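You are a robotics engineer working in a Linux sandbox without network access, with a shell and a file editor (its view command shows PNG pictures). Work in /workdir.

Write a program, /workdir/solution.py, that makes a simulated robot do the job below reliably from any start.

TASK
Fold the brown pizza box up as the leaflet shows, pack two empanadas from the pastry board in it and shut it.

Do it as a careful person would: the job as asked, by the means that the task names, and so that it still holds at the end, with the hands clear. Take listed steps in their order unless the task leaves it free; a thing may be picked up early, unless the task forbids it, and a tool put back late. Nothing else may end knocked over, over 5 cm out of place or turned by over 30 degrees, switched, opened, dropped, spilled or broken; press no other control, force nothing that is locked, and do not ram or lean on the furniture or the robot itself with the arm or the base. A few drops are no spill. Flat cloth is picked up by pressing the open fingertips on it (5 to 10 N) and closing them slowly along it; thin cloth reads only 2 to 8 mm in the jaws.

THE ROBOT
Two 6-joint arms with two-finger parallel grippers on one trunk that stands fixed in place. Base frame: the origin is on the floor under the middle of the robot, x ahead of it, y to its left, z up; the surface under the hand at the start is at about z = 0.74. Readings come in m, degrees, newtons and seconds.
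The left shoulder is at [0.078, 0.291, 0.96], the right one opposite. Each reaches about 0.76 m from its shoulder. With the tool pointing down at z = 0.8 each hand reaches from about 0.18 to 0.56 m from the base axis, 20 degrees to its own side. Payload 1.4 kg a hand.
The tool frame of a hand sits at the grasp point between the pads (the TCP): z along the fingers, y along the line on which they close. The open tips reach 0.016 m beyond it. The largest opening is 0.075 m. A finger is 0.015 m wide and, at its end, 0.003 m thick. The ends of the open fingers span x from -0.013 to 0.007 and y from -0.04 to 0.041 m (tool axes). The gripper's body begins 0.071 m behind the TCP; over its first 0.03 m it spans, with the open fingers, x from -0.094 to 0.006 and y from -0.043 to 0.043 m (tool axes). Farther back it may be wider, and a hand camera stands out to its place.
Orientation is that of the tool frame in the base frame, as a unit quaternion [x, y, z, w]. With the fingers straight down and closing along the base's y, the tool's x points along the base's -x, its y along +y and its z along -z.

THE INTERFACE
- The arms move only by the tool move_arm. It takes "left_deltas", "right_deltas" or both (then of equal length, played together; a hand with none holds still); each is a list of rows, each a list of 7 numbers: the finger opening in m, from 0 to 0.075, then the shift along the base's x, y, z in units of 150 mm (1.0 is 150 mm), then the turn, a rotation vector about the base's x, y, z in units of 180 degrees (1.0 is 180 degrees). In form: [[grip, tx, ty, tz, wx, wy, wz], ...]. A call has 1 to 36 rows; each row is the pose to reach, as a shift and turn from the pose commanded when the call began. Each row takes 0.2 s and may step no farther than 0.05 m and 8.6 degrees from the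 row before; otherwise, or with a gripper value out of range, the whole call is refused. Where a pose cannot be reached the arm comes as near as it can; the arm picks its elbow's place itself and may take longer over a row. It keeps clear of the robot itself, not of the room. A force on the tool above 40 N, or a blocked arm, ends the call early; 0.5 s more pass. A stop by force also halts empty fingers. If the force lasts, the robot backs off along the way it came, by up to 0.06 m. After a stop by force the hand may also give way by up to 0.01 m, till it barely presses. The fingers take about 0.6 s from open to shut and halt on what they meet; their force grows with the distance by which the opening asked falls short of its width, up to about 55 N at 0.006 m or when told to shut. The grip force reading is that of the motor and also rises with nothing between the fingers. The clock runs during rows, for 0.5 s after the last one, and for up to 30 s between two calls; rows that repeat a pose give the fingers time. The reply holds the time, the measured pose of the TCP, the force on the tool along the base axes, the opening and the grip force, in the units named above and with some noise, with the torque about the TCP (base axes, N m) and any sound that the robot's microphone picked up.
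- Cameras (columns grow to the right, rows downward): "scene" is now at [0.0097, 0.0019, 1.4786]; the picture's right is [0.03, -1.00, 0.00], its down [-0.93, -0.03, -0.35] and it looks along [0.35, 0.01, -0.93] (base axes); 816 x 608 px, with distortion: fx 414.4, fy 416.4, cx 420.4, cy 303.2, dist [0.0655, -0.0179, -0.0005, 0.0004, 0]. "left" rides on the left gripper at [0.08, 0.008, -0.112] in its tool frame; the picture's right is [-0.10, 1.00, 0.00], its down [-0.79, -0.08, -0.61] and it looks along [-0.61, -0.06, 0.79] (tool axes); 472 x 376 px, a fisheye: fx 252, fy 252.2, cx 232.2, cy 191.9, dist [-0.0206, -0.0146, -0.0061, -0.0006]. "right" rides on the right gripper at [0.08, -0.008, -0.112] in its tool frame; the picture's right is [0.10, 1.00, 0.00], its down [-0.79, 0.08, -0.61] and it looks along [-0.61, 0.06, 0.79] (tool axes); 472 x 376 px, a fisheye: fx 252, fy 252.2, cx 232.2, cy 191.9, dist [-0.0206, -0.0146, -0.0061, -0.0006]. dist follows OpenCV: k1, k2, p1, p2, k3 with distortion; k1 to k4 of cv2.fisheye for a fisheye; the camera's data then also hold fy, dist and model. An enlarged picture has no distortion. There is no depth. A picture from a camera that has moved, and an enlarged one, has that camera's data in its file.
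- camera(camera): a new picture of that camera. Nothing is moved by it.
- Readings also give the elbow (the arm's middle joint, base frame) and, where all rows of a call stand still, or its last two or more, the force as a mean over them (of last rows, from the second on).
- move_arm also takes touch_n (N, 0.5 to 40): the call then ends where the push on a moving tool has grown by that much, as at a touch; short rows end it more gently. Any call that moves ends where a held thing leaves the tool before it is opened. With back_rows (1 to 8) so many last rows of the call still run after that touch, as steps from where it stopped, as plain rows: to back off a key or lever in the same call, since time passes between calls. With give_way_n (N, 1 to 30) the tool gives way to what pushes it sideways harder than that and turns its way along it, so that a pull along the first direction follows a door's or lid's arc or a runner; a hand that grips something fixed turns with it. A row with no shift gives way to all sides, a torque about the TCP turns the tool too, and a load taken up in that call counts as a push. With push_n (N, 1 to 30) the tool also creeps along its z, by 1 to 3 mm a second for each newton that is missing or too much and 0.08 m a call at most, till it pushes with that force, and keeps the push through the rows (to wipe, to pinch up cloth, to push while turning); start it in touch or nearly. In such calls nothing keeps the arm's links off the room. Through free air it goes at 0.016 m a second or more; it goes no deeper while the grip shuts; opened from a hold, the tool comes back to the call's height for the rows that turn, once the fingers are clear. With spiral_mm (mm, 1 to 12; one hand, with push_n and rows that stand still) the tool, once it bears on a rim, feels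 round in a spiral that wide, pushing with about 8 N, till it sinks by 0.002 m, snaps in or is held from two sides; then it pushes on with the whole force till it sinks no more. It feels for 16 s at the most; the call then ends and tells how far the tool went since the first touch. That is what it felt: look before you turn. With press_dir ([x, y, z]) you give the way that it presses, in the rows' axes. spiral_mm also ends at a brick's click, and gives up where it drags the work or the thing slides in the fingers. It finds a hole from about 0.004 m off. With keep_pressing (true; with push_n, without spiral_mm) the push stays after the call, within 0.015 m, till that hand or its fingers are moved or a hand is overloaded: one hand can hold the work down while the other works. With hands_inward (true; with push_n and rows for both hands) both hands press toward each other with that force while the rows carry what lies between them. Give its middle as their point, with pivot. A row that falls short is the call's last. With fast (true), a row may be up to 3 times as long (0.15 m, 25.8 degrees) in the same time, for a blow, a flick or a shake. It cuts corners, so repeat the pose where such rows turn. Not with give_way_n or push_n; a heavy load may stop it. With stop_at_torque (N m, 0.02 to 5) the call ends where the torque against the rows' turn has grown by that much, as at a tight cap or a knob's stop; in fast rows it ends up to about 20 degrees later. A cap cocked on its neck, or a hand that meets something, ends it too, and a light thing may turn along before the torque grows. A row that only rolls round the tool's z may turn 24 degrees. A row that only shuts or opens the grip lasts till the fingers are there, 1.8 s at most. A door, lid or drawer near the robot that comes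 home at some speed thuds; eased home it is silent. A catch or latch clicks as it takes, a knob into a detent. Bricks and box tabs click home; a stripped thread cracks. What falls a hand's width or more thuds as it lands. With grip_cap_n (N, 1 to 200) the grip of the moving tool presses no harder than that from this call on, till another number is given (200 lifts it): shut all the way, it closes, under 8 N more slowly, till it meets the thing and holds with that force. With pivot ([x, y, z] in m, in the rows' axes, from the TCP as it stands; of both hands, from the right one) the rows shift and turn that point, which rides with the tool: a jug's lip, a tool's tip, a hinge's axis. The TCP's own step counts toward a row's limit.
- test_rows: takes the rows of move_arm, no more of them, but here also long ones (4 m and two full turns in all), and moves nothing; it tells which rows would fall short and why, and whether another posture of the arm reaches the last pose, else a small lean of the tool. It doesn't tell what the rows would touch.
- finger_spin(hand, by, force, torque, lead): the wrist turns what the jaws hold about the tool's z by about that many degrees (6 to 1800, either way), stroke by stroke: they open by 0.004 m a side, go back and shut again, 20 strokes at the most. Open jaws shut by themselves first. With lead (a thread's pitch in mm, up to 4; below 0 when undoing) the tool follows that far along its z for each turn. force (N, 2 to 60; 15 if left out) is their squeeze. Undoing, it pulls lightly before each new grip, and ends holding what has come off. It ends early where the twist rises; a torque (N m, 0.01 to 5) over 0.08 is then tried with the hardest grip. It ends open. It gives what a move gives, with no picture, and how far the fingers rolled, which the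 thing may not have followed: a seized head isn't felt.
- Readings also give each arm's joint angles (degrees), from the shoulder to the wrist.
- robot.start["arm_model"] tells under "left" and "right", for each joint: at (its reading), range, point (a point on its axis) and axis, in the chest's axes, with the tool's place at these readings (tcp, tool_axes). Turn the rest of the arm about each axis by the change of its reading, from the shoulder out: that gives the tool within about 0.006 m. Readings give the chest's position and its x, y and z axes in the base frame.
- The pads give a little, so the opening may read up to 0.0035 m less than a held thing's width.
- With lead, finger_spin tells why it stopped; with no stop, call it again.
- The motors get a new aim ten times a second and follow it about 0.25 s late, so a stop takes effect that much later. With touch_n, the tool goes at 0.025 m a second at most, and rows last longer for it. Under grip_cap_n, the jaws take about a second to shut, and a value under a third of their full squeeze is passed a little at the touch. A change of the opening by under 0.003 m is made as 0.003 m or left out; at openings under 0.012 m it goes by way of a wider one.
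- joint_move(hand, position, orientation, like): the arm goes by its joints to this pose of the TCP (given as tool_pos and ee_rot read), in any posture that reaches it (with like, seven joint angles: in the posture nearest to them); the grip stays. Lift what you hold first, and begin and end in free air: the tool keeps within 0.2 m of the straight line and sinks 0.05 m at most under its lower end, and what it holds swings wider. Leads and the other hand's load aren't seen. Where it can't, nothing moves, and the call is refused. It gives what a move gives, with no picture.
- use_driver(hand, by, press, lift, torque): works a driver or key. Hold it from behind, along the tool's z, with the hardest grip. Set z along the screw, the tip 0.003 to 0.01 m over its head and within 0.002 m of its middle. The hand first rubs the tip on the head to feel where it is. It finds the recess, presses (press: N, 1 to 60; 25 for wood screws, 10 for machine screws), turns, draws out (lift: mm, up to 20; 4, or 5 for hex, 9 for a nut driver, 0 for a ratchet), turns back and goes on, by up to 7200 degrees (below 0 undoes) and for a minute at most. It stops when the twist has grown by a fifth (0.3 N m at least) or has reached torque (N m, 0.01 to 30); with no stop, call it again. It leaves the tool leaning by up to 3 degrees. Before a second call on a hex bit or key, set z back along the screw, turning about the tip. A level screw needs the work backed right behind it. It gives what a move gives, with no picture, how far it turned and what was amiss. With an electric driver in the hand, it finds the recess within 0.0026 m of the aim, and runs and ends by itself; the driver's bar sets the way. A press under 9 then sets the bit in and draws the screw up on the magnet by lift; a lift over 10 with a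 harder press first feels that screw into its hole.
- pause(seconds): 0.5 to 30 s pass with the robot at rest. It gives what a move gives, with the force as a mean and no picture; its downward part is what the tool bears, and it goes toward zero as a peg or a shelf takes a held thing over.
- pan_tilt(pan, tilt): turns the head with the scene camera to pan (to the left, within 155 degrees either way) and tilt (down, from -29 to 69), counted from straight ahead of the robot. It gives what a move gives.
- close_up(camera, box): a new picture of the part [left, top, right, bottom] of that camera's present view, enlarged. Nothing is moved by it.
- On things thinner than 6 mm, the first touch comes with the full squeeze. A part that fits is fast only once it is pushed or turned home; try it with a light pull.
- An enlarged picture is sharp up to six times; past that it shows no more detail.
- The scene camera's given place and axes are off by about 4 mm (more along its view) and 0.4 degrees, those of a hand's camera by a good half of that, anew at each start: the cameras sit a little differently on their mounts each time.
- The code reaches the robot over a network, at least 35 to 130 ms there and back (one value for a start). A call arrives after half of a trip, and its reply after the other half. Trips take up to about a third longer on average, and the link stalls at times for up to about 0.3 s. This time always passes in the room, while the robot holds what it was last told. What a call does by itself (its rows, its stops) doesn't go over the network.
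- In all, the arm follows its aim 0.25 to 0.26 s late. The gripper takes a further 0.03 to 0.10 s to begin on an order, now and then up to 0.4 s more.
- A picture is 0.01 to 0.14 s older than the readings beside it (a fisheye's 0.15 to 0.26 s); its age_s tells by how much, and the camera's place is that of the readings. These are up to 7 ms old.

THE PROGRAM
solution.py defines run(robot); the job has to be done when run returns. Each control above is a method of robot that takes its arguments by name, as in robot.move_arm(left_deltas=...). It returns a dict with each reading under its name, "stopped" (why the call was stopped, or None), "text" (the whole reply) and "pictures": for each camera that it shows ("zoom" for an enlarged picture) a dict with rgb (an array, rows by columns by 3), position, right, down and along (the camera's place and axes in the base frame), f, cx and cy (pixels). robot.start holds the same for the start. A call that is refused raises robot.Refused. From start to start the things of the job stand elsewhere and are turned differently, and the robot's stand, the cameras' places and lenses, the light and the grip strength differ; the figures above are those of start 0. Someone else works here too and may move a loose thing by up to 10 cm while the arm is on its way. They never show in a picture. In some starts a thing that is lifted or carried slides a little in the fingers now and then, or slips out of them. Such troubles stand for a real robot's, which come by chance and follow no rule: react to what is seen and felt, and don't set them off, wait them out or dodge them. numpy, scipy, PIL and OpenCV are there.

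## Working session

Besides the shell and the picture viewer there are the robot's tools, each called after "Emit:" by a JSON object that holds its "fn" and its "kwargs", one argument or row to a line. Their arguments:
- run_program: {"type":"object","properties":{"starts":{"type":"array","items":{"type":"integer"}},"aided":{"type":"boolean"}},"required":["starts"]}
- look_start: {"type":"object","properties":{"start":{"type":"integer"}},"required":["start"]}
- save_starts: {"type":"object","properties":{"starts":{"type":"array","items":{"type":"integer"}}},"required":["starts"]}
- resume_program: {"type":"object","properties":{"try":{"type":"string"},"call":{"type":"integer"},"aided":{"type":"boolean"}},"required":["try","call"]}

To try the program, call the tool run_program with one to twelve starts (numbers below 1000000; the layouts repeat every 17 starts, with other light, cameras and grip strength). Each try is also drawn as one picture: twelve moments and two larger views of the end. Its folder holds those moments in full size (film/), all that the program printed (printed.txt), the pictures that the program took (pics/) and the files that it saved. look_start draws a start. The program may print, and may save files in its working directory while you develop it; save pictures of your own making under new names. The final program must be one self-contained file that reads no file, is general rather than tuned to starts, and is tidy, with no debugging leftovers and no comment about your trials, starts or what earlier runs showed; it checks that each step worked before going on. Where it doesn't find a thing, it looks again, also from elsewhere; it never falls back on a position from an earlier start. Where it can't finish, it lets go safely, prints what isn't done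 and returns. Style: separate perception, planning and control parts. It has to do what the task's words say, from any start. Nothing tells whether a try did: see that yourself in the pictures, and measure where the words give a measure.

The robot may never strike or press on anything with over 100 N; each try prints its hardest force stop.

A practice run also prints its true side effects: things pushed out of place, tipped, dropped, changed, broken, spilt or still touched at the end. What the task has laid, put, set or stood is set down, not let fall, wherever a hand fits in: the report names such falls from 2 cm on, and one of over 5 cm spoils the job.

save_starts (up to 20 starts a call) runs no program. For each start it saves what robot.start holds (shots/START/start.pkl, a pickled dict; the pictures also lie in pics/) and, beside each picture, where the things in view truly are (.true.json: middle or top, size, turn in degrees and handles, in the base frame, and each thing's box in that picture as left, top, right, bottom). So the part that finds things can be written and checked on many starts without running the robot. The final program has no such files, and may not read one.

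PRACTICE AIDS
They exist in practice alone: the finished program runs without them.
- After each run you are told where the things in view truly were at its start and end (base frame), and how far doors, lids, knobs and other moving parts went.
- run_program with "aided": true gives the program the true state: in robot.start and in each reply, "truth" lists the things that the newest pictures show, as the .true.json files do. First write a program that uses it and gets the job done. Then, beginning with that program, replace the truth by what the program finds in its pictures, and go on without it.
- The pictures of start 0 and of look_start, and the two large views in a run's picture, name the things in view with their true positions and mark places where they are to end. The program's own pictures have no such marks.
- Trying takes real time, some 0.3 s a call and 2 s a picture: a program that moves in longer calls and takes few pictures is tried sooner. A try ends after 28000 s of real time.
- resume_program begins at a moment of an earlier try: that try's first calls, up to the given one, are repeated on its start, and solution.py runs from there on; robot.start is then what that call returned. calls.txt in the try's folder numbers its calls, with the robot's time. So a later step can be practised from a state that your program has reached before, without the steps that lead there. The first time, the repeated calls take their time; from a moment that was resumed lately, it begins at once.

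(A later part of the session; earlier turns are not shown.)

```bash
cd /workdir && sed -n 1,360p src/e_strokes.py
```

```text
# ---------------------------------------------------------------------------------------
# Control: the strokes of one hand
# ---------------------------------------------------------------------------------------

def leaning(lean):
    """The rotation that leans an upright thing's top toward (u, v) by so many degrees."""
    return from_rotvec(np.radians([-lean[1], lean[0], 0]))


class Stroke:
    """What one hand does, held with its camera at a bearing from u and its top leaning toward (u, v).

    `keys` are the poses by which the planner judges it; the hand is brought to `hover` before `run`.
    """

    touches = ()        # the panels that the fingers may meet above their tips
    at_food = False

    def __init__(self, hand, box, camera, lean, cost, **details):
        self.hand, self.box, self.camera, self.lean, self.cost = hand, box, camera, np.array(lean, float), cost
        self.__dict__.update(details)

    @property
    def stance(self):
        return type(self), self.hand, round(self.camera / 20), *np.round(self.lean / 8)

    def hover(self):
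        return self.keys()[0]

    def axes(self, tilt=(0, 0)):
        return self.box.axes @ leaning(tilt) @ leaning(self.lean) @ turn(Z, self.camera - 180) @ DOWN

    def tip(self, axes, opening, finger):
        """From the TCP to the end of the finger that lies toward `finger` (u, v), or to between the two."""
        side = 0 if finger is None else np.sign(self.box.axes[:, :2] @ finger @ axes[:, 1])
        return axes @ (TIP + side * opening / 2 * Y)

    def at(self, place, opening=0.0, finger=None, force=(0, 0, 0), rows=0, tilt=(0, 0), grip=None, folds=None):
        """The aim that has that fingertip at a place on the box and pushing with `force`."""
        axes = self.axes(tilt)
        tip, force = self.tip(axes, opening, finger), self.box.axes @ force
        return Aim(self.box.point(place) - tip, axes, opening if grip is None else grip,
                   np.r_[force, cross(tip, force)], rows, folds and self.box.folded(folds))

    def where(self, bot, finger=None):
        arm = bot.arms[self.hand]
        pose = arm.pose
        return self.box.local(pose.tcp + self.tip(pose.axes, arm.opening, finger))

    def go(self, bot, *aims, **options):
        kept = bot.move({self.hand: aims}, **options)
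        note_move(bot, self)
        return kept

    def rise(self, bot, by, **options):
        arm = bot.arms[self.hand]
        self.go(bot, Aim(arm.aim.tcp + arm.headroom(by) * Z, arm.aim.axes, arm.aim.opening), **options)


class Peer(Stroke):
    """Holds the hand's camera over a place."""

    def keys(self):
        return [self.at(self.place, WIDEST)]


class Hold(Stroke):
    """Presses the box down at a spot with the shut fingers."""

    def hover(self):
        return self.at((*self.spot, 80))

    def keys(self):
        return [self.at((*self.spot, CARD), force=(0, 0, -self.force), rows=3)]

    def run(self, bot):
        self.go(bot, self.at((*self.spot, 11)), self.at((*self.spot, CARD), rows=2), *self.keys())


class Drag(Stroke):
    """One of the two hands that slide the box through the places of `way` under their shut fingers."""

    PRESS, SLIDING = 7, 0.42

    def on(self, box, z=CARD, pull=None, rows=0):
        """The hand leans toward its shoulder as far as it must to reach."""
        reach = box.local(self.shoulder)[:2] - self.spot
        toward = reach / norm(reach)
        lean = self.lean + toward * max(0, (norm(reach) - 470) / 4.3 - self.lean @ toward)
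        force = (0, 0, 0) if pull is None else pull @ box.axes - self.PRESS * Z
        aim = Stroke(self.hand, box, self.camera, lean, 0).at((*self.spot, z), force=force, rows=rows)
        return replace(aim, box=box)

    def pull(self, box, goal):
        """This hand's share of what overcomes the friction under the two pressed panels."""
        spots = np.array([(*self.spot, 0), (*self.partner, 0)])
        feet = np.vstack([spots + 85 * X, spots - 85 * X])
        ways = goal.point(feet) - box.point(feet)
        frictions = self.PRESS * self.SLIDING / 2 * ways / np.maximum(np.linalg.norm(ways, axis=1), 1)[:, None]
        torque = np.cross(box.point(feet) - box.point(spots.mean(0)), frictions).sum(0)
        apart = box.axes @ (spots[0] - spots[1])
        return frictions.sum(0) / 2 + cross(torque, apart) / norm(apart) ** 2

    def keys(self):
        way = [self.box, *self.way]
        return [self.on(self.box, 75), *(self.on(box, pull=self.pull(*leg)) for leg in zip(way, way[1:]) for box in leg),
                self.on(way[-1], 75)]

    def toward(self, box, goal):
        steps = [box.placed(*place) for place in np.linspace(box.place, goal.place, 2 + int(box.way_to(goal) / 14))]
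        aims = [self.on(b, pull=self.pull(a, b), rows=1) for a, b in zip(steps, steps[1:])]
        return [self.on(box, pull=self.pull(*steps[:2]), rows=2), *aims]

    def felt_box(self, bot, partner):
        (a, b), (felt_a, felt_b) = (self.spot, partner.spot), (self.where(bot)[:2], partner.where(bot)[:2])
        turned = np.angle(complex(*(felt_a - felt_b)) / complex(*(a - b)), deg=True)
        origin = (felt_a + felt_b) / 2 - turn(Z, turned)[:2, :2] @ (a + b) / 2
        return self.box.placed(*self.box.point((*origin, 0))[:2], self.box.yaw + turned)

    def run(self, bot, partner):
        both, box, at_rest = (self, partner), self.box, np.zeros(3)
        bot.move({drag.hand: [drag.on(box, 12), drag.on(box, rows=2), drag.on(box, pull=at_rest, rows=3)]
                  for drag in both})
        for drag in both:
            drag.spot = drag.where(bot)[:2]
        for goal in self.way:
            lag = np.zeros(3)
            for _ in range(4):
                if box.way_to(goal) > 4:
                    beyond = goal.placed(*goal.place + 0.85 * lag)
                    bot.move({drag.hand: drag.toward(box, beyond) for drag in both})
                    box = self.felt_box(bot, partner)
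                    note("   drag", beyond.place, box.place, _place())
                    lag = np.clip(beyond.place - box.place, (-20, -20, -8), (20, 20, 8))
        bot.move({drag.hand: [drag.on(box, pull=at_rest, rows=3), drag.on(box, 4, rows=3), drag.on(box, 75)]
                  for drag in both})


class Tow(Stroke):
    """Takes the folded box by its front wall through the places of `way`."""

    touches = ("front wall", "wall top", "inner wall")

    def on_wall(self, box, z, opening, rows=0):
        aim = Stroke(self.hand, box, self.camera, self.lean, 0).at((0, -73, z), opening, rows=rows)
        return replace(aim, box=box)

    def keys(self):
        return [self.on_wall(self.box, 85, 30), *(self.on_wall(box, 24, 30) for box in (self.box, *self.way))]

    def run(self, bot):
        self.go(bot, self.on_wall(self.box, 24, 30))
        self.go(bot, self.on_wall(self.box, 24, SHUT, 8), cap=12)
        self.go(bot, *(self.on_wall(box, 24, SHUT) for box in self.way), speed=80, spin=15)
        self.go(bot, self.on_wall(self.way[-1], 24, 30, 4), self.on_wall(self.way[-1], 85, 30), cap=NO_CAP)


class FlapStroke(Stroke):
    """A stroke across the crease of `panel`, `aside` from its middle; x counts outward from the crease."""

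    def __init__(self, *stance, panel, aside):
        super().__init__(*stance)
        self.panel, self.touches = panel, (panel, "wall top") if panel == "inner wall" else (panel,)
        self.outward, self.length = PANELS[panel].outward[:2], PANELS[panel].length
        self.crease = PANELS[panel].hinge[:2] + aside * np.abs(self.outward[::-1])
        self.slid = 0.0     # how much farther out the crease is felt than it was seen

    @property
    def angle(self):
        return max(self.box.angles[self.panel], 0)

    def across(self, x, z, force=(0, 0), **details):
        return self.at((*self.crease + self.outward * (x + self.slid), z),
                       force=(*self.outward * force[0], force[1]), **details)

    def felt(self, bot, finger=None):
        place = self.where(bot, finger)
        return (place[:2] - self.crease) @ self.outward - self.slid, place[2]


class Pinch(FlapStroke):
    """One finger presses the card `inset` behind the crease; the other one closes on the flap's edge."""

    def pressing(self, inset, z, roll, opening, rows=0, force=0, grip=None):
        return self.across(-inset, z, (0, -force), opening=opening, finger=-self.outward, rows=rows,
                           tilt=-roll * self.outward, grip=grip)

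    def underside(self, inset, angle, radius):
        """A point of the flap as seen from the pressing fingertip."""
        c, s = cos_sin(angle)
        return np.array([inset + radius * c + CARD / 2 * s, radius * s - CARD / 2 * (c + 1)])

    def roll_for(self, inset, angle, overlap=0):
        """The roll at which the closing finger reaches `overlap` past the flap's edge."""
        x, z = self.underside(inset, angle, self.length)
        return np.degrees(atan2(z, x) - asin(min(1, overlap / np.hypot(x, z))))

    def opening_for(self, inset, angle, roll):
        c, s = cos_sin(roll)
        x, z = self.underside(inset, angle, np.linspace(0, self.length, 90))
        return max((x * c + z * s)[np.r_[(z * c > x * s)[:-1], True]])

    def take_bearings(self, bot, angle):
        """With the edge between the fingers: the true inset."""
        inset = bot.arms[self.hand].opening + 0.7 - self.underside(0, angle, self.length)[0]
        self.slid += inset + self.felt(bot, -self.outward)[0]
        return inset


class FirstLift(Pinch):
    """Takes a flat flap by its edge and rolls the hand, so that the flap stays a little off the table."""

    PRESS = 29

    def keys(self):
        inset = 68 - self.length
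        return [self.pressing(inset, 70, 0, WIDEST), self.pressing(inset, CARD, -3, WIDEST, force=self.PRESS),
                self.pressing(inset, CARD, 26, WIDEST, force=self.PRESS)]

    def run(self, bot):
        inset, press = 68 - self.length, self.PRESS
        self.go(bot, self.pressing(inset, 10 + self.length * cos_sin(self.angle)[1], -3, WIDEST))
        bot.settle(self.hand)
        self.go(bot, self.pressing(inset, CARD, -3, WIDEST, 2), self.pressing(inset, CARD, -3, WIDEST, 3, press))
        self.go(bot, self.pressing(inset, CARD, -3, WIDEST, 1, press, SHUT),
                self.pressing(inset, CARD, -1.8, 68, 7, press, SHUT), cap=7)
        if bot.arms[self.hand].opening < self.length + 5:
            raise Setback("the fingers missed the edge")
        inset = self.take_bearings(bot, 0)
        top = max(angle for angle in range(20, 51) if self.roll_for(inset, angle) <= 26)
        aims = [self.pressing(inset, CARD, -1.8, inset + self.length, 2, press, SHUT)]
        for angle in np.linspace(0, top, 6)[1:]:
            roll = self.roll_for(inset, angle)
            opening = self.opening_for(inset, angle, roll)
            aims.append(self.pressing(inset, CARD, roll, opening, 1, press, SHUT))
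        self.go(bot, *aims, cap=24)
        self.go(bot, self.pressing(inset, CARD, roll, WIDEST, 3, 16),
                self.pressing(inset, CARD, 0.6 * roll, WIDEST, 2, 10), self.pressing(inset, 9, 0.3 * roll, WIDEST, 2),
                self.pressing(inset, 75, 0, WIDEST), cap=NO_CAP)


class Curl(Pinch):
    """Bends a lifted flap further; the lid's flap is then laid right over, so that it stays square."""

    PRESS = 28

    @property
    def inset(self):
        return min(42, 68 - self.underside(0, self.angle, self.length)[0])

    def keys(self):
        return [self.pressing(self.inset, 70, 0, WIDEST),
                *(self.pressing(self.inset, CARD, roll, WIDEST, force=self.PRESS) for roll in (-2, 25))]

    def run(self, bot):
        inset, press, edge = self.inset, self.PRESS, self.underside(0, self.angle, self.length)[1]
        self.go(bot, self.pressing(inset, edge + 14, -2, WIDEST))
        bot.settle(self.hand)
        self.go(bot, *(self.pressing(inset, z, -2, WIDEST, rows, force)
                       for z, rows, force in ((8, 4, 0), (1, 2, 0), (1, 2, 2), (CARD, 3, press))))
        if self.angle < 60:
            self.go(bot, self.pressing(inset, CARD, -2, WIDEST, 1, press, 50),
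                    self.pressing(inset, CARD, 0, 69, 7, press, 50), cap=5)
            inset = self.take_bearings(bot, self.angle + 6)
            top, aims = max(angle for angle in range(10, 97) if self.roll_for(inset, angle, edge + 1) < 25), []
            for angle in np.linspace(self.angle + 6, top, 7)[1:]:
                roll = self.roll_for(inset, angle, edge + 1)
                opening = self.opening_for(inset, angle, roll)
                aims.append(self.pressing(inset, CARD, roll, opening, 2, press, opening - 4))
            self.go(bot, *aims, cap=7)
            if top < 82 or self.panel != "flap":
                self.go(bot, self.pressing(inset, CARD, roll, 72, 3, press),
                        self.pressing(inset, CARD, 10, WIDEST, 2, press / 2), self.pressing(inset, 12, 0, WIDEST, 2),
                        self.pressing(inset, 75, 0, WIDEST), cap=NO_CAP)
                return
        else:
            self.go(bot, self.pressing(inset, CARD, 22, 62, 5, press))
        self.lay_over(bot, inset)

    def lay_over(self, bot, inset):
        aims = []
        for angle in (110, 125, 140, 155, 176):
            x, z = self.underside(inset, angle, 21)
            roll = min(22, np.degrees(atan2(z, x)))
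            opening = self.opening_for(inset, angle, roll)
            aims.append(self.pressing(inset, CARD, roll, opening, 3, self.PRESS))
        self.go(bot, *aims, cap=10)
        aims = []
        for angle in (160, 135, 120, 105, 90, 72):      # let back gently, or it springs too far
            x, z = self.underside(0, angle, 25 if aims else 21)
            aims.append(self.across(x, z + CARD, opening=34 if aims else opening, finger=self.outward, rows=3,
                                    tilt=-5 * self.outward))
        self.go(bot, *aims)
        self.rise(bot, 55, cap=NO_CAP)


class Sweep(FlapStroke):
    """The shut fingers catch a lifted side, raise it and press it well over, so that it stays upright."""

    PEAK, FLEX = 148, 0.3       # the hand reads lower than it is by so many mm for each newton

    def __init__(self, *stance, **details):
        super().__init__(*stance, **details)
        self.touches += tuple(name for name in PANELS if PANELS[name].parent == self.panel)
        self.radius = 0.72 * self.length

    @staticmethod
    def push(angle, inward, onward):
        c, s = cos_sin(angle)
        return -inward * c - onward * s, -inward * s + onward * c

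    def on_arc(self, angle, force, rows=0):
        c, s = cos_sin(angle)
        return self.across(self.radius * c + 3 * s, 2 + self.radius * s - 2 * c, self.push(angle - 8, 0, force),
                           rows=rows)

    def keys(self):
        return [self.across(self.length + 14, 75), self.across(self.length + 14, 2),
                self.across(self.length, 10, (-6, 2)), self.on_arc(100, 4), self.across(-28, 18, (-7, -20))]

    def reached(self, bot, force=0):
        x, z = self.felt(bot)
        return np.degrees(acos(min(1, (x - 4) / self.length)) if x > 4 else atan2(z + self.FLEX * force - 3, x - 3))

    def run(self, bot):
        x, z = self.length * np.array(cos_sin(self.angle))
        under = min(max(z, 6), 11)
        z = max(z - under, 0)
        self.go(bot, self.across(x + 14, z + 9))
        bot.settle(self.hand, 1)
        self.go(bot, self.across(x + 14, z, (0, -1), rows=3), self.across(x + 3, z, (-2, -1), rows=3),
                self.across(x + 3, z, (-6 if self.angle < 25 else -2.5, 0), rows=3))
        if self.angle < 25 and self.felt(bot)[0] < x - 16:
            raise Setback("the fingers slid over the edge")
        for angles in ((22, 34), (46, 58), (70,)):
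            aims = [self.across(self.length * cos_sin(angle)[0] + 4, self.length * cos_sin(angle)[1] - under,
                                self.push(angle, 6 * min(1, (85 - angle) / 45), 2.8), rows=2)
                    for angle in angles if angle > self.angle + 4]
            if aims:
                self.go(bot, *aims)
        force, goal = 3.9, None
        for _ in range(8):
            angle = self.reached(bot)
            if goal:    # what the hand still lags tells how much force was missing
                stiffness = 0.17 + 0.33 * cos_sin(angle)[0] ** 2
                force = np.clip(force + 0.6 * np.radians(goal - angle) * self.radius * stiffness, 1, 8)
            if angle > 124:
                break
            goal = min(angle + 26, 134)
            self.go(bot, self.on_arc(goal, force, 3))
        self.go(bot, self.on_arc(142, force + 1, 3), self.on_arc(142, force + 1, 3))
        for force in (8, 11, 14, 17, 20):
            self.go(bot, self.across(-28.4, 18.3, (-0.35 * force, -force), rows=3))
            if self.reached(bot, force) > self.PEAK:
                break
        r = self.radius
        self.go(bot, self.across(-0.7 * r, 0.8 * r, (0, -1), rows=2), self.across(-0.3 * r, r, rows=3),
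                self.across(14, r, rows=3), self.across(16, 80))
```

```bash
cd /workdir && sed -n 360,700p src/e_strokes.py
```

```text
                self.across(14, r, rows=3), self.across(16, 80))


class EarFold(Stroke):
    """The shut fingers swing an ear in, low at its foot, and on till it nearly lies along its side.

    The hand turns along with the ear, by at most `swivel` to either side of its bearing.
    """

    def __init__(self, *stance, side, end, swivel):
        super().__init__(*stance)
        self.side, self.ear, self.swivel = side + " side", f"{side} {end} ear", swivel
        self.signs = np.array([SIDES[side], 1 if end == "back" else -1])
        self.first = min(self.box.angles[self.ear] - 18, 50)

    def behind(self, angle, z=11, scoop=14, rows=2):
        c, s = cos_sin(angle)
        along, onward = self.signs * (-s, c), self.signs * (-c, -s)
        place = self.signs * (HALF_U, SIDE_V) + (PANELS[self.ear].length - 13) * along - 4 * onward
        camera = self.camera + np.clip(self.signs.prod() * (angle - 90), -self.swivel, self.swivel)
        return Stroke(self.hand, self.box, camera, self.lean, 0).at(
            (*place, z), force=(*onward * (angle > max(0, self.first)), 0), rows=rows, tilt=-scoop * onward,
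            folds={self.ear: max(angle, self.first + 18) + 4, self.side: 88})

    def keys(self):
        return [self.behind(self.first, 85, 0, 0), *map(self.behind, (self.first, 20, 55, 90, 130, 168)),
                self.behind(65, 85, 0, 0)]

    def run(self, bot):
        self.go(bot, self.behind(self.first, rows=0))
        bot.settle(self.hand, 1)
        self.go(bot, *map(self.behind, np.linspace(self.first, 90, 7)[1:]))
        self.go(bot, *map(self.behind, np.linspace(90, 168, 5)[1:]))
        self.go(bot, *map(self.behind, (145, 120, 95, 75)), self.behind(65, 85, 0, 0))


class Straighten(FlapStroke):
    """Pushes a side that has sagged back upright."""

    def __init__(self, *stance, **details):
        super().__init__(*stance, **details)
        self.touches = ()

    def keys(self):
        upright = {self.panel: 92}
        return [self.across(34, 80), self.across(30, 32), self.across(4, 32, (-3, 0), folds=upright)]

    def run(self, bot):
        self.go(bot, self.across(30, 32), self.across(4.5, 32, rows=3), self.across(1.5, 32, (-3, 0), rows=3))
        self.go(bot, self.across(5.5, 32, rows=3), self.across(18, 34, rows=3), self.across(18, 85))


class FrontWall(Stroke):
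    """Rolls the front wall up and the inner wall over it, and presses its tabs into their slots."""

    touches = ("front wall", "wall top", "inner wall")
    INNER = np.array([0, 1])
    MIDDLE = -73        # of the finished wall

    def on(self, v, z, opening=0, force=(0, 0), rows=0, finger=INNER, grip=None):
        return self.at((0, v, z), opening, finger, (0, *force), rows, grip=grip)

    def under_edge(self, angle, inward, onward, under):
        c, s = cos_sin(angle)
        return self.on(-HALF_V - 91 * c, 91 * s - under, 0, (inward * c + onward * s, onward * c - inward * s), 2)

    def over(self, angle, opening, force, radius=31):
        """The inner finger on the inner wall, which points `angle` from straight up."""
        (c, s), (half_c, half_s) = cos_sin(angle), cos_sin(angle / 2)
        return self.on(-HALF_V + WALL_TOP * half_s + radius * s - 3 * c, 44.7 + WALL_TOP * half_c + radius * c + 2 * s,
                       opening, (force * c, -force * s), 3)

    def edge(self):
        return self.box.local(self.box.corners()["inner wall"][2:].mean(0))[1:]

    @property
    def rolled(self):
        return sum(self.box.angles[name] for name in self.touches)

    def keys(self):
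        v, z = self.edge()
        return [self.on(v - 14, max(85, z + 25)), self.on(v - 14, max(z - 12, 0)), self.over(0, 0, 4),
                self.on(-44, 46, 20, (0, -26)), self.over(105, 50, 5), self.on(self.MIDDLE, 14, 34, finger=None),
                self.on(-80, 90, finger=None)]

    def run(self, bot):
        clicks = bot.clicks
        if self.rolled < 245:
            if self.rolled < 130:
                self.raise_wall(bot)
            self.crease_top(bot)
            self.tuck(bot)
        for _ in range(2):
            self.latch(bot, clicks)
            if bot.clicks > clicks:
                break
        if bot.clicks > clicks:
            self.go(bot, self.on(self.MIDDLE, 62, 30, rows=5, finger=None), self.on(-72, 60, rows=5))
            bot.settle(self.hand, 1)
            self.go(bot, *(self.on(-72, 47, 0, (0, -force), 4) for force in (4, 10, 15)))
            self.go(bot, self.on(-72, 48, rows=3), self.on(-72, 85))
        else:
            self.go(bot, self.on(-80, 20, WIDEST, rows=5, finger=None), self.on(-80, 90, WIDEST, finger=None))

    def raise_wall(self, bot):
        v, z = self.edge()
        reached, z = np.degrees(atan2(z, -HALF_V - v)), max(z - 12, 0)
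        self.go(bot, self.on(v - 14, z + 9))
        bot.settle(self.hand, 1)
        self.go(bot, self.on(v - 14, z, 0, (0, -1), 3), self.on(v - 3, z, 0, (2, -1), 3),
                self.on(v - 3, z, 0, (5 if reached < 15 else 2, 0), 3))
        if reached < 15 and self.where(bot)[1] > v + 15:
            raise Setback("the fingers slid over the edge")
        for part in (((10, 5, 1.2, 6), (18, 5, 1.2, 6), (27, 4, 1.2, 6)), ((38, 3, 1.6, 7), (50, 2, 1.6, 9)),
                     ((62, 1, 2, 12), (74, 1, 2, 12), (86, 1, 2, 12))):
            if part[-1][0] > reached + 3:
                self.go(bot, *(self.under_edge(*row) for row in part if row[0] > reached + 3))
        self.go(bot, self.over(20, 0, 3.5))

    def crease_top(self, bot):
        """Lays the inner wall level, then irons it next to the wall's top, which would not bend by itself."""
        for angle, opening, force in ((45, 25, 4), (70, 22, 4.5), (88, 22, 4.5)):
            self.go(bot, self.over(angle, opening, force))
        v = np.clip(self.where(bot, self.INNER)[1], -54, -44)
        for force in (8, 14, 20, 26):
            self.go(bot, self.on(v, 46, v + 64, (0, -force), 3))
            if self.where(bot, self.INNER)[2] < 38:
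                break
        self.go(bot, self.on(v, 50, v + 64, (0, -3), 3))
        self.go(bot, self.on(v, 50, 50, (0, -3), 4))

    def tuck(self, bot):
        for row in ((105, 50, 5, 31), (122, 46, 5, 31), (140, 36, 5, 33), (160, 26, 4, 35)):
            self.go(bot, self.over(*row))
        for cap in (20, 30, 45):
            self.go(bot, self.on(self.MIDDLE, 14, 14, (0, 1), 3, None, SHUT),
                    self.on(self.MIDDLE, 14, 10, (0, 1), 5, None, SHUT), cap=cap)
            if bot.arms[self.hand].opening < 10.5:
                break
        self.go(bot, self.on(self.MIDDLE, 14, 20, rows=4, finger=None), self.on(self.MIDDLE, 14, 34, rows=4, finger=None))

    def latch(self, bot, clicks):
        """Pinches the doubled wall and drags it down."""
        self.go(bot, self.on(self.MIDDLE, 27, 24, finger=None), speed=40)
        self.go(bot, self.on(self.MIDDLE, 27, 10, rows=8, finger=None, grip=SHUT), cap=12)
        for force in (12, 20, 26, 32):
            self.go(bot, self.on(self.MIDDLE, 14, 10, (0, -force), 4, None, SHUT))
            if bot.clicks >= clicks + 2:
                break
        self.go(bot, self.on(self.MIDDLE, 14, 30, rows=5, finger=None), cap=NO_CAP)


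class RaiseLid(Stroke):
    """Takes the lid by a wing and swings it up and back again, which creases the back wall."""

    def __init__(self, *stance, side):
        super().__init__(*stance)
        self.sign, self.touches = SIDES[side], (side + " wing",)

    def on_wing(self, angle, opening, rows=0, pull=0, out=0, up=22):
        c, s = cos_sin(angle)
        force = np.array([0, pull * c - 0.7 * s, pull * s + 0.7 * c]) * (pull > 0)
        return self.at((self.sign * (79.3 + out), HALF_V + 146 * c - up * s, 146 * s + up * c - 6.5), opening,
                       force=force, rows=rows, folds={"back wall": min(angle, 90)} if angle else None)

    def keys(self):
        return [self.on_wing(0, 44, out=14, up=88), self.on_wing(0, 44, out=14, up=19),
                *(self.on_wing(angle, 10) for angle in (30, 54, 75, 96)), self.on_wing(54, 44, out=14, up=70)]

    def run(self, bot):
        self.go(bot, self.on_wing(0, 44, out=14, up=19))
        self.go(bot, self.on_wing(0, 14, 5, out=2, up=20))
        held = self.go(bot, self.on_wing(0, SHUT, 6), cap=7)
        for angles in ((6, 14, 24, 34), (46, 58, 70), (80, 90, 96)):
            held = held and self.go(bot, *(self.on_wing(angle, SHUT, 2, 1) for angle in angles))
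        if held:
            self.go(bot, *(self.on_wing(angle, SHUT, 2, pull) for angle, pull in ((88, 1), (76, 0.5), (64, 0), (54, 0))))
        aim = bot.arms[self.hand].aim
        self.go(bot, Aim(aim.tcp + 14 * self.sign * self.box.axes[:, 0], aim.axes, 44, rows=6), cap=NO_CAP)
        self.rise(bot, 80)


class Carrying(Stroke):
    """Holds an empanada by its long sides. The lean is toward the camera's side, and to the left of that."""

    CARRY = 66

    def __init__(self, hand, box, camera, lean, cost, **details):
        super().__init__(hand, box, camera, turn(Z, camera)[:2, :2] @ lean, cost, **details)
        self.grasp = lean
        self.tips_up = 4.5 + 25 * abs(cos_sin(lean[1])[1])


class Place(Carrying):
    """Sets the empanada down along the box, at `spot`."""

    def over(self, up, opening, rows=0):
        return self.at((*self.spot, CARD + self.tips_up + up), opening, rows=rows)

    def hover(self):
        return self.over(self.CARRY - 7, SHUT)

    def keys(self):
        return [self.over(self.CARRY - 7, 56), self.over(0, 56)]

    def run(self, bot):
        if not self.go(bot, self.over(4, SHUT), speed=80):
            raise Setback("the empanada slipped")
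        bot.settle(self.hand)
        opening = bot.arms[self.hand].opening + 9
        self.go(bot, self.over(-1, SHUT, 2), self.over(-1, opening, 4))
        self.go(bot, self.over(68, opening), speed=80, cap=NO_CAP)


class Fetch(Carrying):
    """Takes an empanada gently and carries it to where `place` begins; its bearing counts in the room."""

    at_food = True

    def around(self, up, opening, rows=0):
        axes = leaning(self.lean) @ turn(Z, self.camera - 180) @ DOWN
        return Aim(np.r_[self.empanada.middle, self.empanada.foot + self.tips_up + up] - axes @ TIP, axes, opening,
                   rows=rows)

    def lifted(self):
        return self.around(self.box.origin[2] + self.CARRY - 4 - self.empanada.foot, SHUT)

    def keys(self):
        start, end = self.lifted(), self.place.hover()
        rotation = to_rotvec(end.axes @ start.axes.T)
        return [self.around(65, WIDEST), self.around(0, WIDEST),
                *(Aim(start.tcp + t * (end.tcp - start.tcp), from_rotvec(t * rotation) @ start.axes, 44)
                  for t in (0.2, 0.4, 0.6, 0.8))]

    def aim_at(self, empanada):
        self.empanada, self.camera = empanada, self.camera + wrap(2 * (empanada.yaw - self.camera)) / 2
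        self.lean = turn(Z, self.camera)[:2, :2] @ self.grasp

    def holds(self, bot):
        return 28 < bot.arms[self.hand].opening < 62

    def run(self, bot):
        self.go(bot, self.around(36, WIDEST))
        bot.settle(self.hand)
        self.go(bot, self.around(0, WIDEST), speed=80)
        bot.settle(self.hand, 2)
        self.go(bot, self.around(0, SHUT, 12), cap=3)
        if not self.holds(bot):
            self.let_go(bot)
            raise Setback("the empanada is not in the fingers")
        for aim, speed in ((self.lifted(), 80), (self.place.hover(), 120)):
            if not (self.go(bot, aim, speed=speed) and self.holds(bot)):
                raise Setback("the empanada slipped")

    def put_back(self, bot):
        if self.go(bot, self.lifted(), self.around(1, SHUT), speed=100):
            self.let_go(bot)

    def let_go(self, bot):
        self.go(bot, self.around(0, WIDEST, 4), self.around(65, WIDEST))


def on_lid(back_wall, lid, along, inside):
    """The (v, z) of a point `along` from the lid's crease and `inside` of its plane."""
    (c, s), (lid_c, lid_s) = cos_sin(back_wall), cos_sin(back_wall + lid)
    return np.array([HALF_V + WALL * c + along * lid_c - inside * lid_s,
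                     CARD / 2 + WALL * s + along * lid_s + inside * lid_c])


def swung(angle):
    return {"back wall": min(angle, 90), "lid": max(angle - 90, 0)}


class Hook(Stroke):
    """One finger leads the lid by its edge; the other one stands beside the far wing."""

    touches = ("lid", "flap", "far wing")

    def at_edge(self, angle, opening, u=50, force=(0, 0, 0), rows=0, back=0, up=0):
        v, z = on_lid(*swung(angle).values(), LID_LENGTH, -3) - 26 * np.array(cos_sin(max(angle, 90 - self.lean[1])))
        return self.at((u, v + back, z + up), opening, (-1, 0), force, rows, folds=swung(angle))

    @property
    def first(self):
        return self.box.angles["back wall"] + self.box.angles["lid"]

    def keys(self):
        return [self.at_edge(self.first, 68, back=30, up=45), self.at_edge(self.first, 68, back=22),
                self.at_edge(100, 68), *[self.at_edge(120, 68)] * 3, self.at_edge(120, 46, 40, (-7.5, 0, -2.4)),
                self.at_edge(142, 46, 40, (-7, 0, -2)), self.at_edge(159, 46, 40, (-2, 0, -2)), self.at_edge(150, 62, 40, up=60)]


class Guide(Stroke):
    """The shut fingers first keep the box from sliding, then lead the near wing in."""

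    touches = ("near wing", "lid", "flap")

    def in_front(self, u, v, z, lean=45):
        return Stroke(self.hand, self.box, 180, (-10, -lean), 0).at((u, v, z))

    def on_wing(self, lid, wing, radius, force=0, rows=0, up=0):
        c, s = cos_sin(wing)
        v, z = on_lid(90, lid, 100, radius * s)
        return self.at((-80.5 - radius * c, v, z + up), force=(force, 0, 0), rows=rows, folds=swung(90 + lid))

    def hover(self):
        return self.in_front(50, -105, 85)

    def keys(self):
        return [*[self.in_front(50, -82, 36)] * 3, self.in_front(-30, -135, 90, 35), self.at((-118, -70, 125)),
                self.on_wing(31, 0, 40, up=10), self.on_wing(31, 96, 22, 7.5), self.on_wing(52, 96, 22, 7),
                self.on_wing(69, 96, 17, 2, up=8), self.at((-105, -110, 110))]


class LidPress(Stroke):
    """The shut fingers press the lid down close to its crease, where it still gives way to a nudge."""

    def on(self, angle, force=0, pull=0, rows=3):
        c, s = cos_sin(angle)
        return self.at((0, 75 - 45 * c + 3 * s, 44.6 + 45 * s + 2 * c), rows=rows,
                       force=(0, pull - force * s, -force * c - 0.4 * s))

    def keys(self):
        return [self.at((0, 40, 115)), self.on(15, 10), self.on(15, 10)]


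class Nudge(Stroke):
    """The shut fingers push the lid's flap off the top of the front wall."""

    touches = ("flap",)

    def on(self, v, z, force=0, rows=0):
        return self.at((0, v, z), force=(0, force, 0), rows=rows)

    def keys(self):
        return [self.on(-125, 85), self.on(-125, 85), self.on(-68, 58, 4)]
```

```bash
cd /workdir && cat src/d_control.py src/d_eyes.py
```

```text
# ---------------------------------------------------------------------------------------
# Control: soft arms that follow aims
# ---------------------------------------------------------------------------------------

SHUT = -1.0         # as an opening: squeeze
NO_WRENCH = np.zeros(6)
NO_CAP = 200


@dataclass
class Aim:
    """A pose for a hand, the force and torque it is to exert there, and the rows it may take."""

    tcp: np.ndarray
    axes: np.ndarray
    opening: float = 0.0
    wrench: np.ndarray = field(default_factory=NO_WRENCH.copy)
    rows: int = 0           # 0: as many as the distance needs
    box: Box = None         # the box's state at that moment, where it differs from the stroke's start


def easing(rows):
    """Shares of a way, one for each row, that end gently."""
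    return np.r_[np.arange(1, rows), rows - np.array([0.45, 0.12, 0])] / rows


class Arm:
    """Knows where a hand really is, and commands beyond an aim by what the joints will lag.

    `goal` is the wanted (joint angles, opening, wrench); `sense` is the way each joint last turned.
    """

    STIFFNESS = 1000.0 * np.array([80, 80, 80, 10, 10, 10])     # N mm for each radian
    FRICTION = np.radians([0.42, 0, 0, 0.6, 0.9, 0.95])
    FRICTION_BY_LOAD = np.radians([0, 0.17, 0.19, 0.5, 0.5, 0])
    SAG = np.radians([0, 0.1, 0.15, 0.1, 0, 0])
    PLAY = np.radians([0.2, 0.05, 0.05, 0.25, 0.25, 0.7])

    def __init__(self, hand, start):
        self.hand = hand
        self.motor_chain = Chain(start, hand)       # as the robot reads itself
        self.chain = copy.copy(self.motor_chain)    # as calibrated
        self.offsets, self.mount = np.zeros(6), np.zeros(6)
        self.sense, self.learned_friction = np.zeros(6), np.zeros((2, 6))
        self.read(start)
        self.accept_pose(min(self.opening, WIDEST))

    def read(self, reply):
        self.read_tcp = 1000 * np.array(reply[self.hand + "_tool_pos"])
        self.read_axes = Rotation.from_quat(reply[self.hand + "_ee_rot"]).as_matrix()
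        self.read_joints = self.motor_chain.joints(self.read_tcp, self.read_axes)
        self.opening = 1000 * reply[self.hand + "_opening"]

    def accept_pose(self, opening):
        """After a stop the robot counts its commands from the pose that it reads."""
        self.commanded = (self.read_tcp, self.read_axes, opening)
        self.goal = (self.joints, opening, NO_WRENCH)

    @property
    def joints(self):
        return self.read_joints + self.offsets - self.PLAY * self.sense

    @property
    def pose(self):
        return self.chain.linkage(self.joints)

    @property
    def aim(self):
        linkage = self.chain.linkage(self.goal[0])
        return Aim(linkage.tcp, linkage.axes, *self.goal[1:])

    @property
    def shape(self):
        return Shape(self.pose, self.opening)

    def slack(self, q):
        """How many degrees the joints are from their limits; the nearly straight elbow counts for less."""
        room = (self.chain.limits + self.offsets[:, None] - q[:, None]) * (-1, 1)
        room[2, 0] /= 3.5
        return np.degrees(room.min())

    def allows(self, q, margin):
        return self.slack(q) > margin

    def headroom(self, wanted):
        """How much of that height the hand can rise straight up from its aim."""
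        aim = self.aim
        while wanted > 0 and not self.allows(self.chain.joints(aim.tcp + wanted * Z, aim.axes), 2):
            wanted -= 5
        return max(wanted, 0)

    def pushing(self, q, wrench):
        """The joint angles to command so that the hand, held back at q, exerts the wrench."""
        return q + self.chain.linkage(q).torques(wrench) / self.STIFFNESS if wrench.any() else q

    def shapes(self, q, opening, wrench=NO_WRENCH):
        """The arm as it really is, and as the robot takes it to be when it checks a command against itself."""
        return (Shape(self.chain.linkage(q), opening),
                Shape(self.motor_chain.linkage(self.pushing(q, wrench) - self.offsets), opening))

    def camera_motion(self):
        """The rigid motion from where the robot reads the hand's camera to where it really is."""
        pose = self.pose
        rotation = pose.axes @ from_rotvec(self.mount[3:]) @ self.read_axes.T
        return rotation, pose.tcp + pose.axes @ self.mount[:3] - rotation @ self.read_tcp

    def calibrate(self, sightings, touches):
        """Fits the joints' offsets, the arm's foot and the camera's mount; False if the data disagree.

        A sighting is (joint angles, TCP, axes) as the camera tells them; a touch is (joint angles, height).
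        """
        spread = np.r_[[0.04] * 6, [2.5] * 3, [0.004] * 3, [5] * 3]

        def misfits(x):
            found = []
            for q, tcp, axes in sightings:
                pose = self.motor_chain.linkage(q + x[:6])
                found += [tcp - pose.tcp - pose.axes @ x[6:9] - x[12:],
                          170 * to_rotvec(axes @ (pose.axes @ from_rotvec(x[9:12])).T)]
            for q, height in touches:
                pose = self.motor_chain.linkage(q + x[:6])
                found.append([2 * (height - (pose.tcp + pose.axes @ TIP)[2] - x[14])])
            return np.concatenate(found)

        x = least_squares(lambda x: np.r_[misfits(x), 0.7 * x / spread], np.zeros(15), x_scale=spread,
                          loss="soft_l1", f_scale=2).x
        note(self.hand, "offsets", np.degrees(x[:6]), "mount", x[6:9], "foot", x[12:], "misfits", misfits(x))
        errors = np.linalg.norm(misfits(x)[:6 * len(sightings)].reshape(-1, 6), axis=1)
        if errors.max() > 12:
            del sightings[errors.argmax()]
            return len(sightings) >= 3 and self.calibrate(sightings, touches)
        self.goal = (self.goal[0] + x[:6] - self.offsets, *self.goal[1:])
        self.offsets, self.mount, self.chain.base = x[:6], x[6:12], self.motor_chain.base + x[12:]
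        return True

    def path(self, aims, speed, spin):
        """Goals for each row along straight lines through the aims."""
        goals, a, margin = [], self.aim, min(1.5, self.slack(self.goal[0]) - 0.3)
        for b in aims:
            rotation = to_rotvec(b.axes @ a.axes.T)
            length, angle = norm(b.tcp - a.tcp), np.degrees(norm(rotation))
            rows = b.rows or max(1, int(np.ceil(5 * max(length / speed, angle / spin) - 1e-6)))
            gentle = b is aims[-1] and not b.rows and max(length / 8, angle / 1.7) > rows
            for t in easing(rows) if gentle else np.arange(1, rows + 1) / rows:
                q = self.chain.joints(a.tcp + t * (b.tcp - a.tcp), from_rotvec(t * rotation) @ a.axes)
                if not self.allows(q, margin):
                    raise NoWay(f"the {self.hand} hand cannot reach")
                opening = b.opening if SHUT in (a.opening, b.opening) else a.opening + t * (b.opening - a.opening)
                goals.append((q, opening, a.wrench + t * (b.wrench - a.wrench)))
            a = b
        return goals

    def command(self, goal):
        """Makes this the goal; returns the (TCP, axes, opening) to ask of the robot for it."""
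        q, opening, wrench = goal
        self.sense = np.clip(self.sense + (q - self.goal[0]) / np.radians(0.05), -1, 1)
        self.goal = goal
        friction = (self.FRICTION + self.FRICTION_BY_LOAD * np.abs(self.chain.linkage(q).loads())
                    + np.where(self.sense > 0, *self.learned_friction))
        asked = self.motor_chain.linkage(self.pushing(q, wrench) - self.offsets - self.SAG
                                         + (friction + self.PLAY) * self.sense)
        return asked.tcp, asked.axes, float(np.clip(opening, 0, WIDEST))

    def learn(self):
        """Corrects the friction terms by what the free hand falls short; False if it is on its aim."""
        pose, aim = self.pose, self.aim
        if norm(pose.tcp - aim.tcp) < 1.2 and norm(to_rotvec(pose.axes @ aim.axes.T)) < 0.012:
            return False
        for j, error in enumerate(self.goal[0] - self.joints):
            least = np.radians((0.08, 0.08, 0.1, 0.15, 0.15, 0.3)[j])
            if abs(error) > least:
                if abs(self.sense[j]) == 1:
                    terms = self.learned_friction[int(self.sense[j] < 0)]
                    terms[j] = np.clip(terms[j] + 0.8 * error * self.sense[j], -0.012, 0.02)
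                if error * self.sense[j] > 0 or abs(error) > 2 * least:
                    self.sense[j] = np.sign(error)
        return True


class Bot:
    """Both arms, and the line to the robot."""

    def __init__(self, robot):
        self.robot = robot
        self.arms = {hand: Arm(hand, robot.start) for hand in HANDS}
        self.clicks = 0
        self.astray = set()     # the hands whose command is only roughly known

    def call(self, name, **arguments):
        try:
            reply = getattr(self.robot, name)(**arguments)
        except self.robot.Refused as refusal:
            raise NoWay(f"{name} was refused: {refusal}") from refusal
        if "left_tool_pos" in reply:
            for arm in self.arms.values():
                arm.read(reply)
        self.clicks += sum(line.count("click") for line in reply["text"].splitlines() if line.startswith("heard"))
        return reply

    def move(self, aims, speed=150, spin=25, cap=None):
        """Takes each hand through its aims. False if something slipped from the fingers on the way."""
        return self.play({hand: self.arms[hand].path(aims[hand], speed, spin) for hand in aims}, cap)

    def play(self, paths, cap=None):
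        before = {hand: (arm.goal, arm.sense) for hand, arm in self.arms.items()}
        commands = self._commands(paths)
        for first in range(0, len(next(iter(commands.values()))), 36):
            batch = {hand: poses[first:first + 36] for hand, poses in commands.items()}
            arguments = {f"{hand}_deltas": self._rows(hand, poses) for hand, poses in batch.items()}
            try:
                verdict = self.call("test_rows", **arguments)["text"]
                if "short" in verdict:
                    raise NoWay(verdict)
                reply = self.call("move_arm", **arguments, **({"grip_cap_n": cap} if cap else {}))
            except NoWay:
                for hand in paths:
                    arm = self.arms[hand]
                    arm.goal, arm.sense = before[hand] if first == 0 else ((arm.joints, *arm.goal[1:]), arm.sense)
                raise
            if reply["stopped"] or "short" in reply["text"]:
                return self._stopped(reply["stopped"], paths)
            for hand, poses in batch.items():
                self.arms[hand].commanded = poses[-1]
        return True

    def settle(self, hand, rounds=3):
        arm = self.arms[hand]
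        for _ in range(rounds):
            if arm.learn():
                self.play({hand: [arm.goal] * 2})

    def pin_down(self, hand):
        """Gives a hand in free air its command outright, if a stop has left it in doubt."""
        if hand in self.astray:
            tcp, axes, _ = self.arms[hand].commanded
            with suppress(NoWay):
                self.call("joint_move", hand=hand, position=(tcp / 1000).tolist(),
                          orientation=Rotation.from_matrix(axes).as_quat().tolist())
                self.astray.remove(hand)

    def _commands(self, paths):
        """The poses to ask for, as many for each hand, in steps that the robot accepts."""
        commands = {hand: [self.arms[hand].commanded] for hand in paths}
        for row in range(max(map(len, paths.values()))):
            steps = {hand: (commands[hand][-1], self.arms[hand].command(path[min(row, len(path) - 1)]))
                     for hand, path in paths.items()}
            turns = {hand: to_rotvec(b[1] @ a[1].T) for hand, (a, b) in steps.items()}
            parts = 1 + int(max(max(norm(b[0] - a[0]) / 48, np.degrees(norm(turns[hand])) / 8.3)
                                for hand, (a, b) in steps.items()))
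            for hand, (a, b) in steps.items():
                commands[hand] += [(a[0] + t * (b[0] - a[0]), from_rotvec(t * turns[hand]) @ a[1], b[2])
                                   for t in np.arange(1, parts + 1) / parts]
        return {hand: poses[1:] for hand, poses in commands.items()}

    def _rows(self, hand, poses):
        tcp, axes, _ = self.arms[hand].commanded
        return [[opening / 1000, *((p - tcp) / 150).tolist(), *(to_rotvec(r @ axes.T) / np.pi).tolist()]
                for p, r, opening in poses]

    def _stopped(self, reason, paths):
        """A stop makes both hands' commands their measured poses; a row that falls short, only its own."""
        note("STOP", reason)
        pressing = {hand: [arm.goal] * 3 for hand, arm in self.arms.items()
                    if hand not in paths and arm.goal[2].any()}
        for hand in HANDS if reason else paths:
            self.arms[hand].accept_pose(np.clip(self.arms[hand].opening, 0, WIDEST))
            self.astray.add(hand)
        if "held thing" not in (reason or ""):
            raise Setback(reason or "a row fell short")
        if pressing:
            self.play(pressing)
        return False


class Eyes:
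    """Takes pictures with the robot masked out, through cameras that have been put right."""

    SHELF = np.array([(x, y, 900.0) for x in (-100, 160) for y in np.linspace(-430, 430, 9)])
    LOAD = np.array([(x, y, z - 0.4 * x) for x in (-55, 60) for y in (-28, 28) for z in (-14, 20)])

    def __init__(self, bot):
        self.bot = bot
        self.head_motion, self.last_whole, self.table_edges = (np.eye(3), np.zeros(3)), None, None

    def scene(self, middle=None, radius=None):
        """The whole view, or the part that shows `radius` to either side of `middle`."""
        if middle is None:
            view = self.last_whole = View(self.bot.call("camera", camera="scene")["pictures"]["scene"])
        else:
            whole = self.last_whole.moved(*self.head_motion)
            size = np.array(whole.hidden.shape[::-1])
            half = radius * whole.focal[0] / ((middle - whole.origin) @ whole.axes[2]) * size / size[0]
            centre = np.clip(whole.project(middle), half, size - half)
            part = np.r_[centre - half, centre + half].astype(int).tolist()
            view = View(self.bot.call("close_up", camera="scene", box=part)["pictures"]["zoom"])
        view = view.moved(*self.head_motion)
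        view.hide([self.SHELF] + [solid for arm in self.bot.arms.values() for solid in arm.shape.solids()], 3)
        return view

    def around(self, box):
        rim = np.vstack(list(box.corners().values()))
        return self.scene((rim.min(0) + rim.max(0)) / 2, max(np.ptp(rim[:, 1]) / 2, np.ptp(rim[:, 0]) / 1.5) + 50)

    def hand(self, hand, loaded=False):
        picture, arm = self.bot.call("camera", camera=hand)["pictures"][hand], self.bot.arms[hand]
        view, pose = View(picture).moved(*arm.camera_motion()), arm.pose
        load = [self.LOAD @ pose.axes.T + pose.tcp] if loaded else []
        view.hide(arm.shape.solids()[:3] + self.bot.arms[other(hand)].shape.solids() + load, 7)
        return view

    def find_blank(self, table):
        """Finds the flat blank anywhere in view and the table's edges, and puts the scene camera right."""
        self.head_motion, self.table_edges = (np.eye(3), np.zeros(3)), None
        whole = self.scene()
        box = search_box(whole, Box((400, 100, table), 0), range(-180, 180, 5))
        box = fit_box([BoxMatch(whole, box)], box)
        view = self.around(box)
        note_view(self, "blank", view, box)
        match = BoxMatch(view, box)
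        box = fit_box([match], box)
        *motion, agreeing = sight_blank(view, box, find_table_edges(whole, box)[0])
        note("blank", box.place, match.agreement(box), agreeing, np.degrees(to_rotvec(motion[0])) * 10)
        if min(match.agreement(box)) < 0.7 or agreeing < 120:
            return None
        self.head_motion, self.table_edges = motion, find_table_edges(whole.moved(*motion), box)
        note("edges", self.table_edges)
        return box

    def box_from_above(self, box, watch, guess):
        for _ in range(3):
            view = self.around(box)
            match = BoxMatch(view, box)
            note_view(self, "scene", view, box, watch, guess)
            starts = [box, box.folded(guess)] if guess else [box]
            fitted = max((fit_box([match], start, watch) for start in starts), key=match.score)
            if match.agreement(fitted)[0] > 0.85 and norm(fitted.origin - box.origin) < 25:
                return fitted
            note("lost", match.agreement(fitted), fitted.place - box.place)
            box = search_box(self.scene(), fitted, np.arange(-45, 46, 5) + box.yaw)
        raise Setback("the box is not seen")

    def box_from_hand(self, hand, box, watch, loaded):
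        view = self.hand(hand, loaded)
        match = BoxMatch(view, box)
        note_view(self, hand, view, box, watch, {})
        fitted = fit_box([match], box, watch)
        if match.agreement(fitted)[0] < 0.85 or box.way_to(fitted) > 22:
            note("lost", match.agreement(fitted), fitted.place - box.place)
            raise Setback("the box is not where it was")
        return fitted

    def sight_hand(self, hand, box):
        """One sighting for `Arm.calibrate`, or none if too little of the blank's outline is found."""
        arm, view = self.bot.arms[hand], self.hand(hand)
        note_view(self, "sight " + hand, view, box)
        aimed = aim_at_blank(view, box, self.table_edges[0])
        *motion, agreeing = sight_blank(aimed, box, self.table_edges[0])
        seen, (rotation, shift) = aimed.moved(*motion), arm.camera_motion()
        turned = seen.axes.T @ view.axes
        note("sighting", hand, agreeing, np.degrees(to_rotvec(turned)), seen.origin - view.origin)
        tcp = seen.origin + turned @ (rotation @ arm.read_tcp + shift - view.origin)
        return [(arm.joints - arm.offsets, tcp, turned @ rotation @ arm.read_axes)] if agreeing > 60 else []

    def table(self, box):
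        """The empanadas, and the map of all that stands around the box."""
        view, table = self.scene(), box.origin[2]
        note_view(self, "whole", view, box, {}, {})
        empanadas = find_empanadas(view, table + BOARD_HEIGHT, *WORKSPACE)
        surroundings = Surroundings(view, box, empanadas, *self.table_edges)
        for empanada in empanadas:
            if not surroundings.board[surroundings.cells(empanada.middle[None])][0]:
                foot = table + CARD * box.holds(empanada.middle)
                empanada.middle += (empanada.middle - view.origin[:2]) * (empanada.foot - foot) / (view.origin[2] - foot)
                empanada.foot = foot
        note_food(empanadas)
        return empanadas, surroundings

    def empanada_under(self, hand, empanada):
        view = self.hand(hand)
        note_view(self, "pick", view, None, empanada, {})
        found = find_empanadas(view, empanada.foot, empanada.middle - 130, empanada.middle + 130)
        note_food(found)
        found = [e for e in found if norm(e.middle - empanada.middle) < 30 and abs(wrap(2 * (e.yaw - empanada.yaw))) < 50]
        if not found:
            raise Setback("the empanada is not where it was")
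        return found[0]
```

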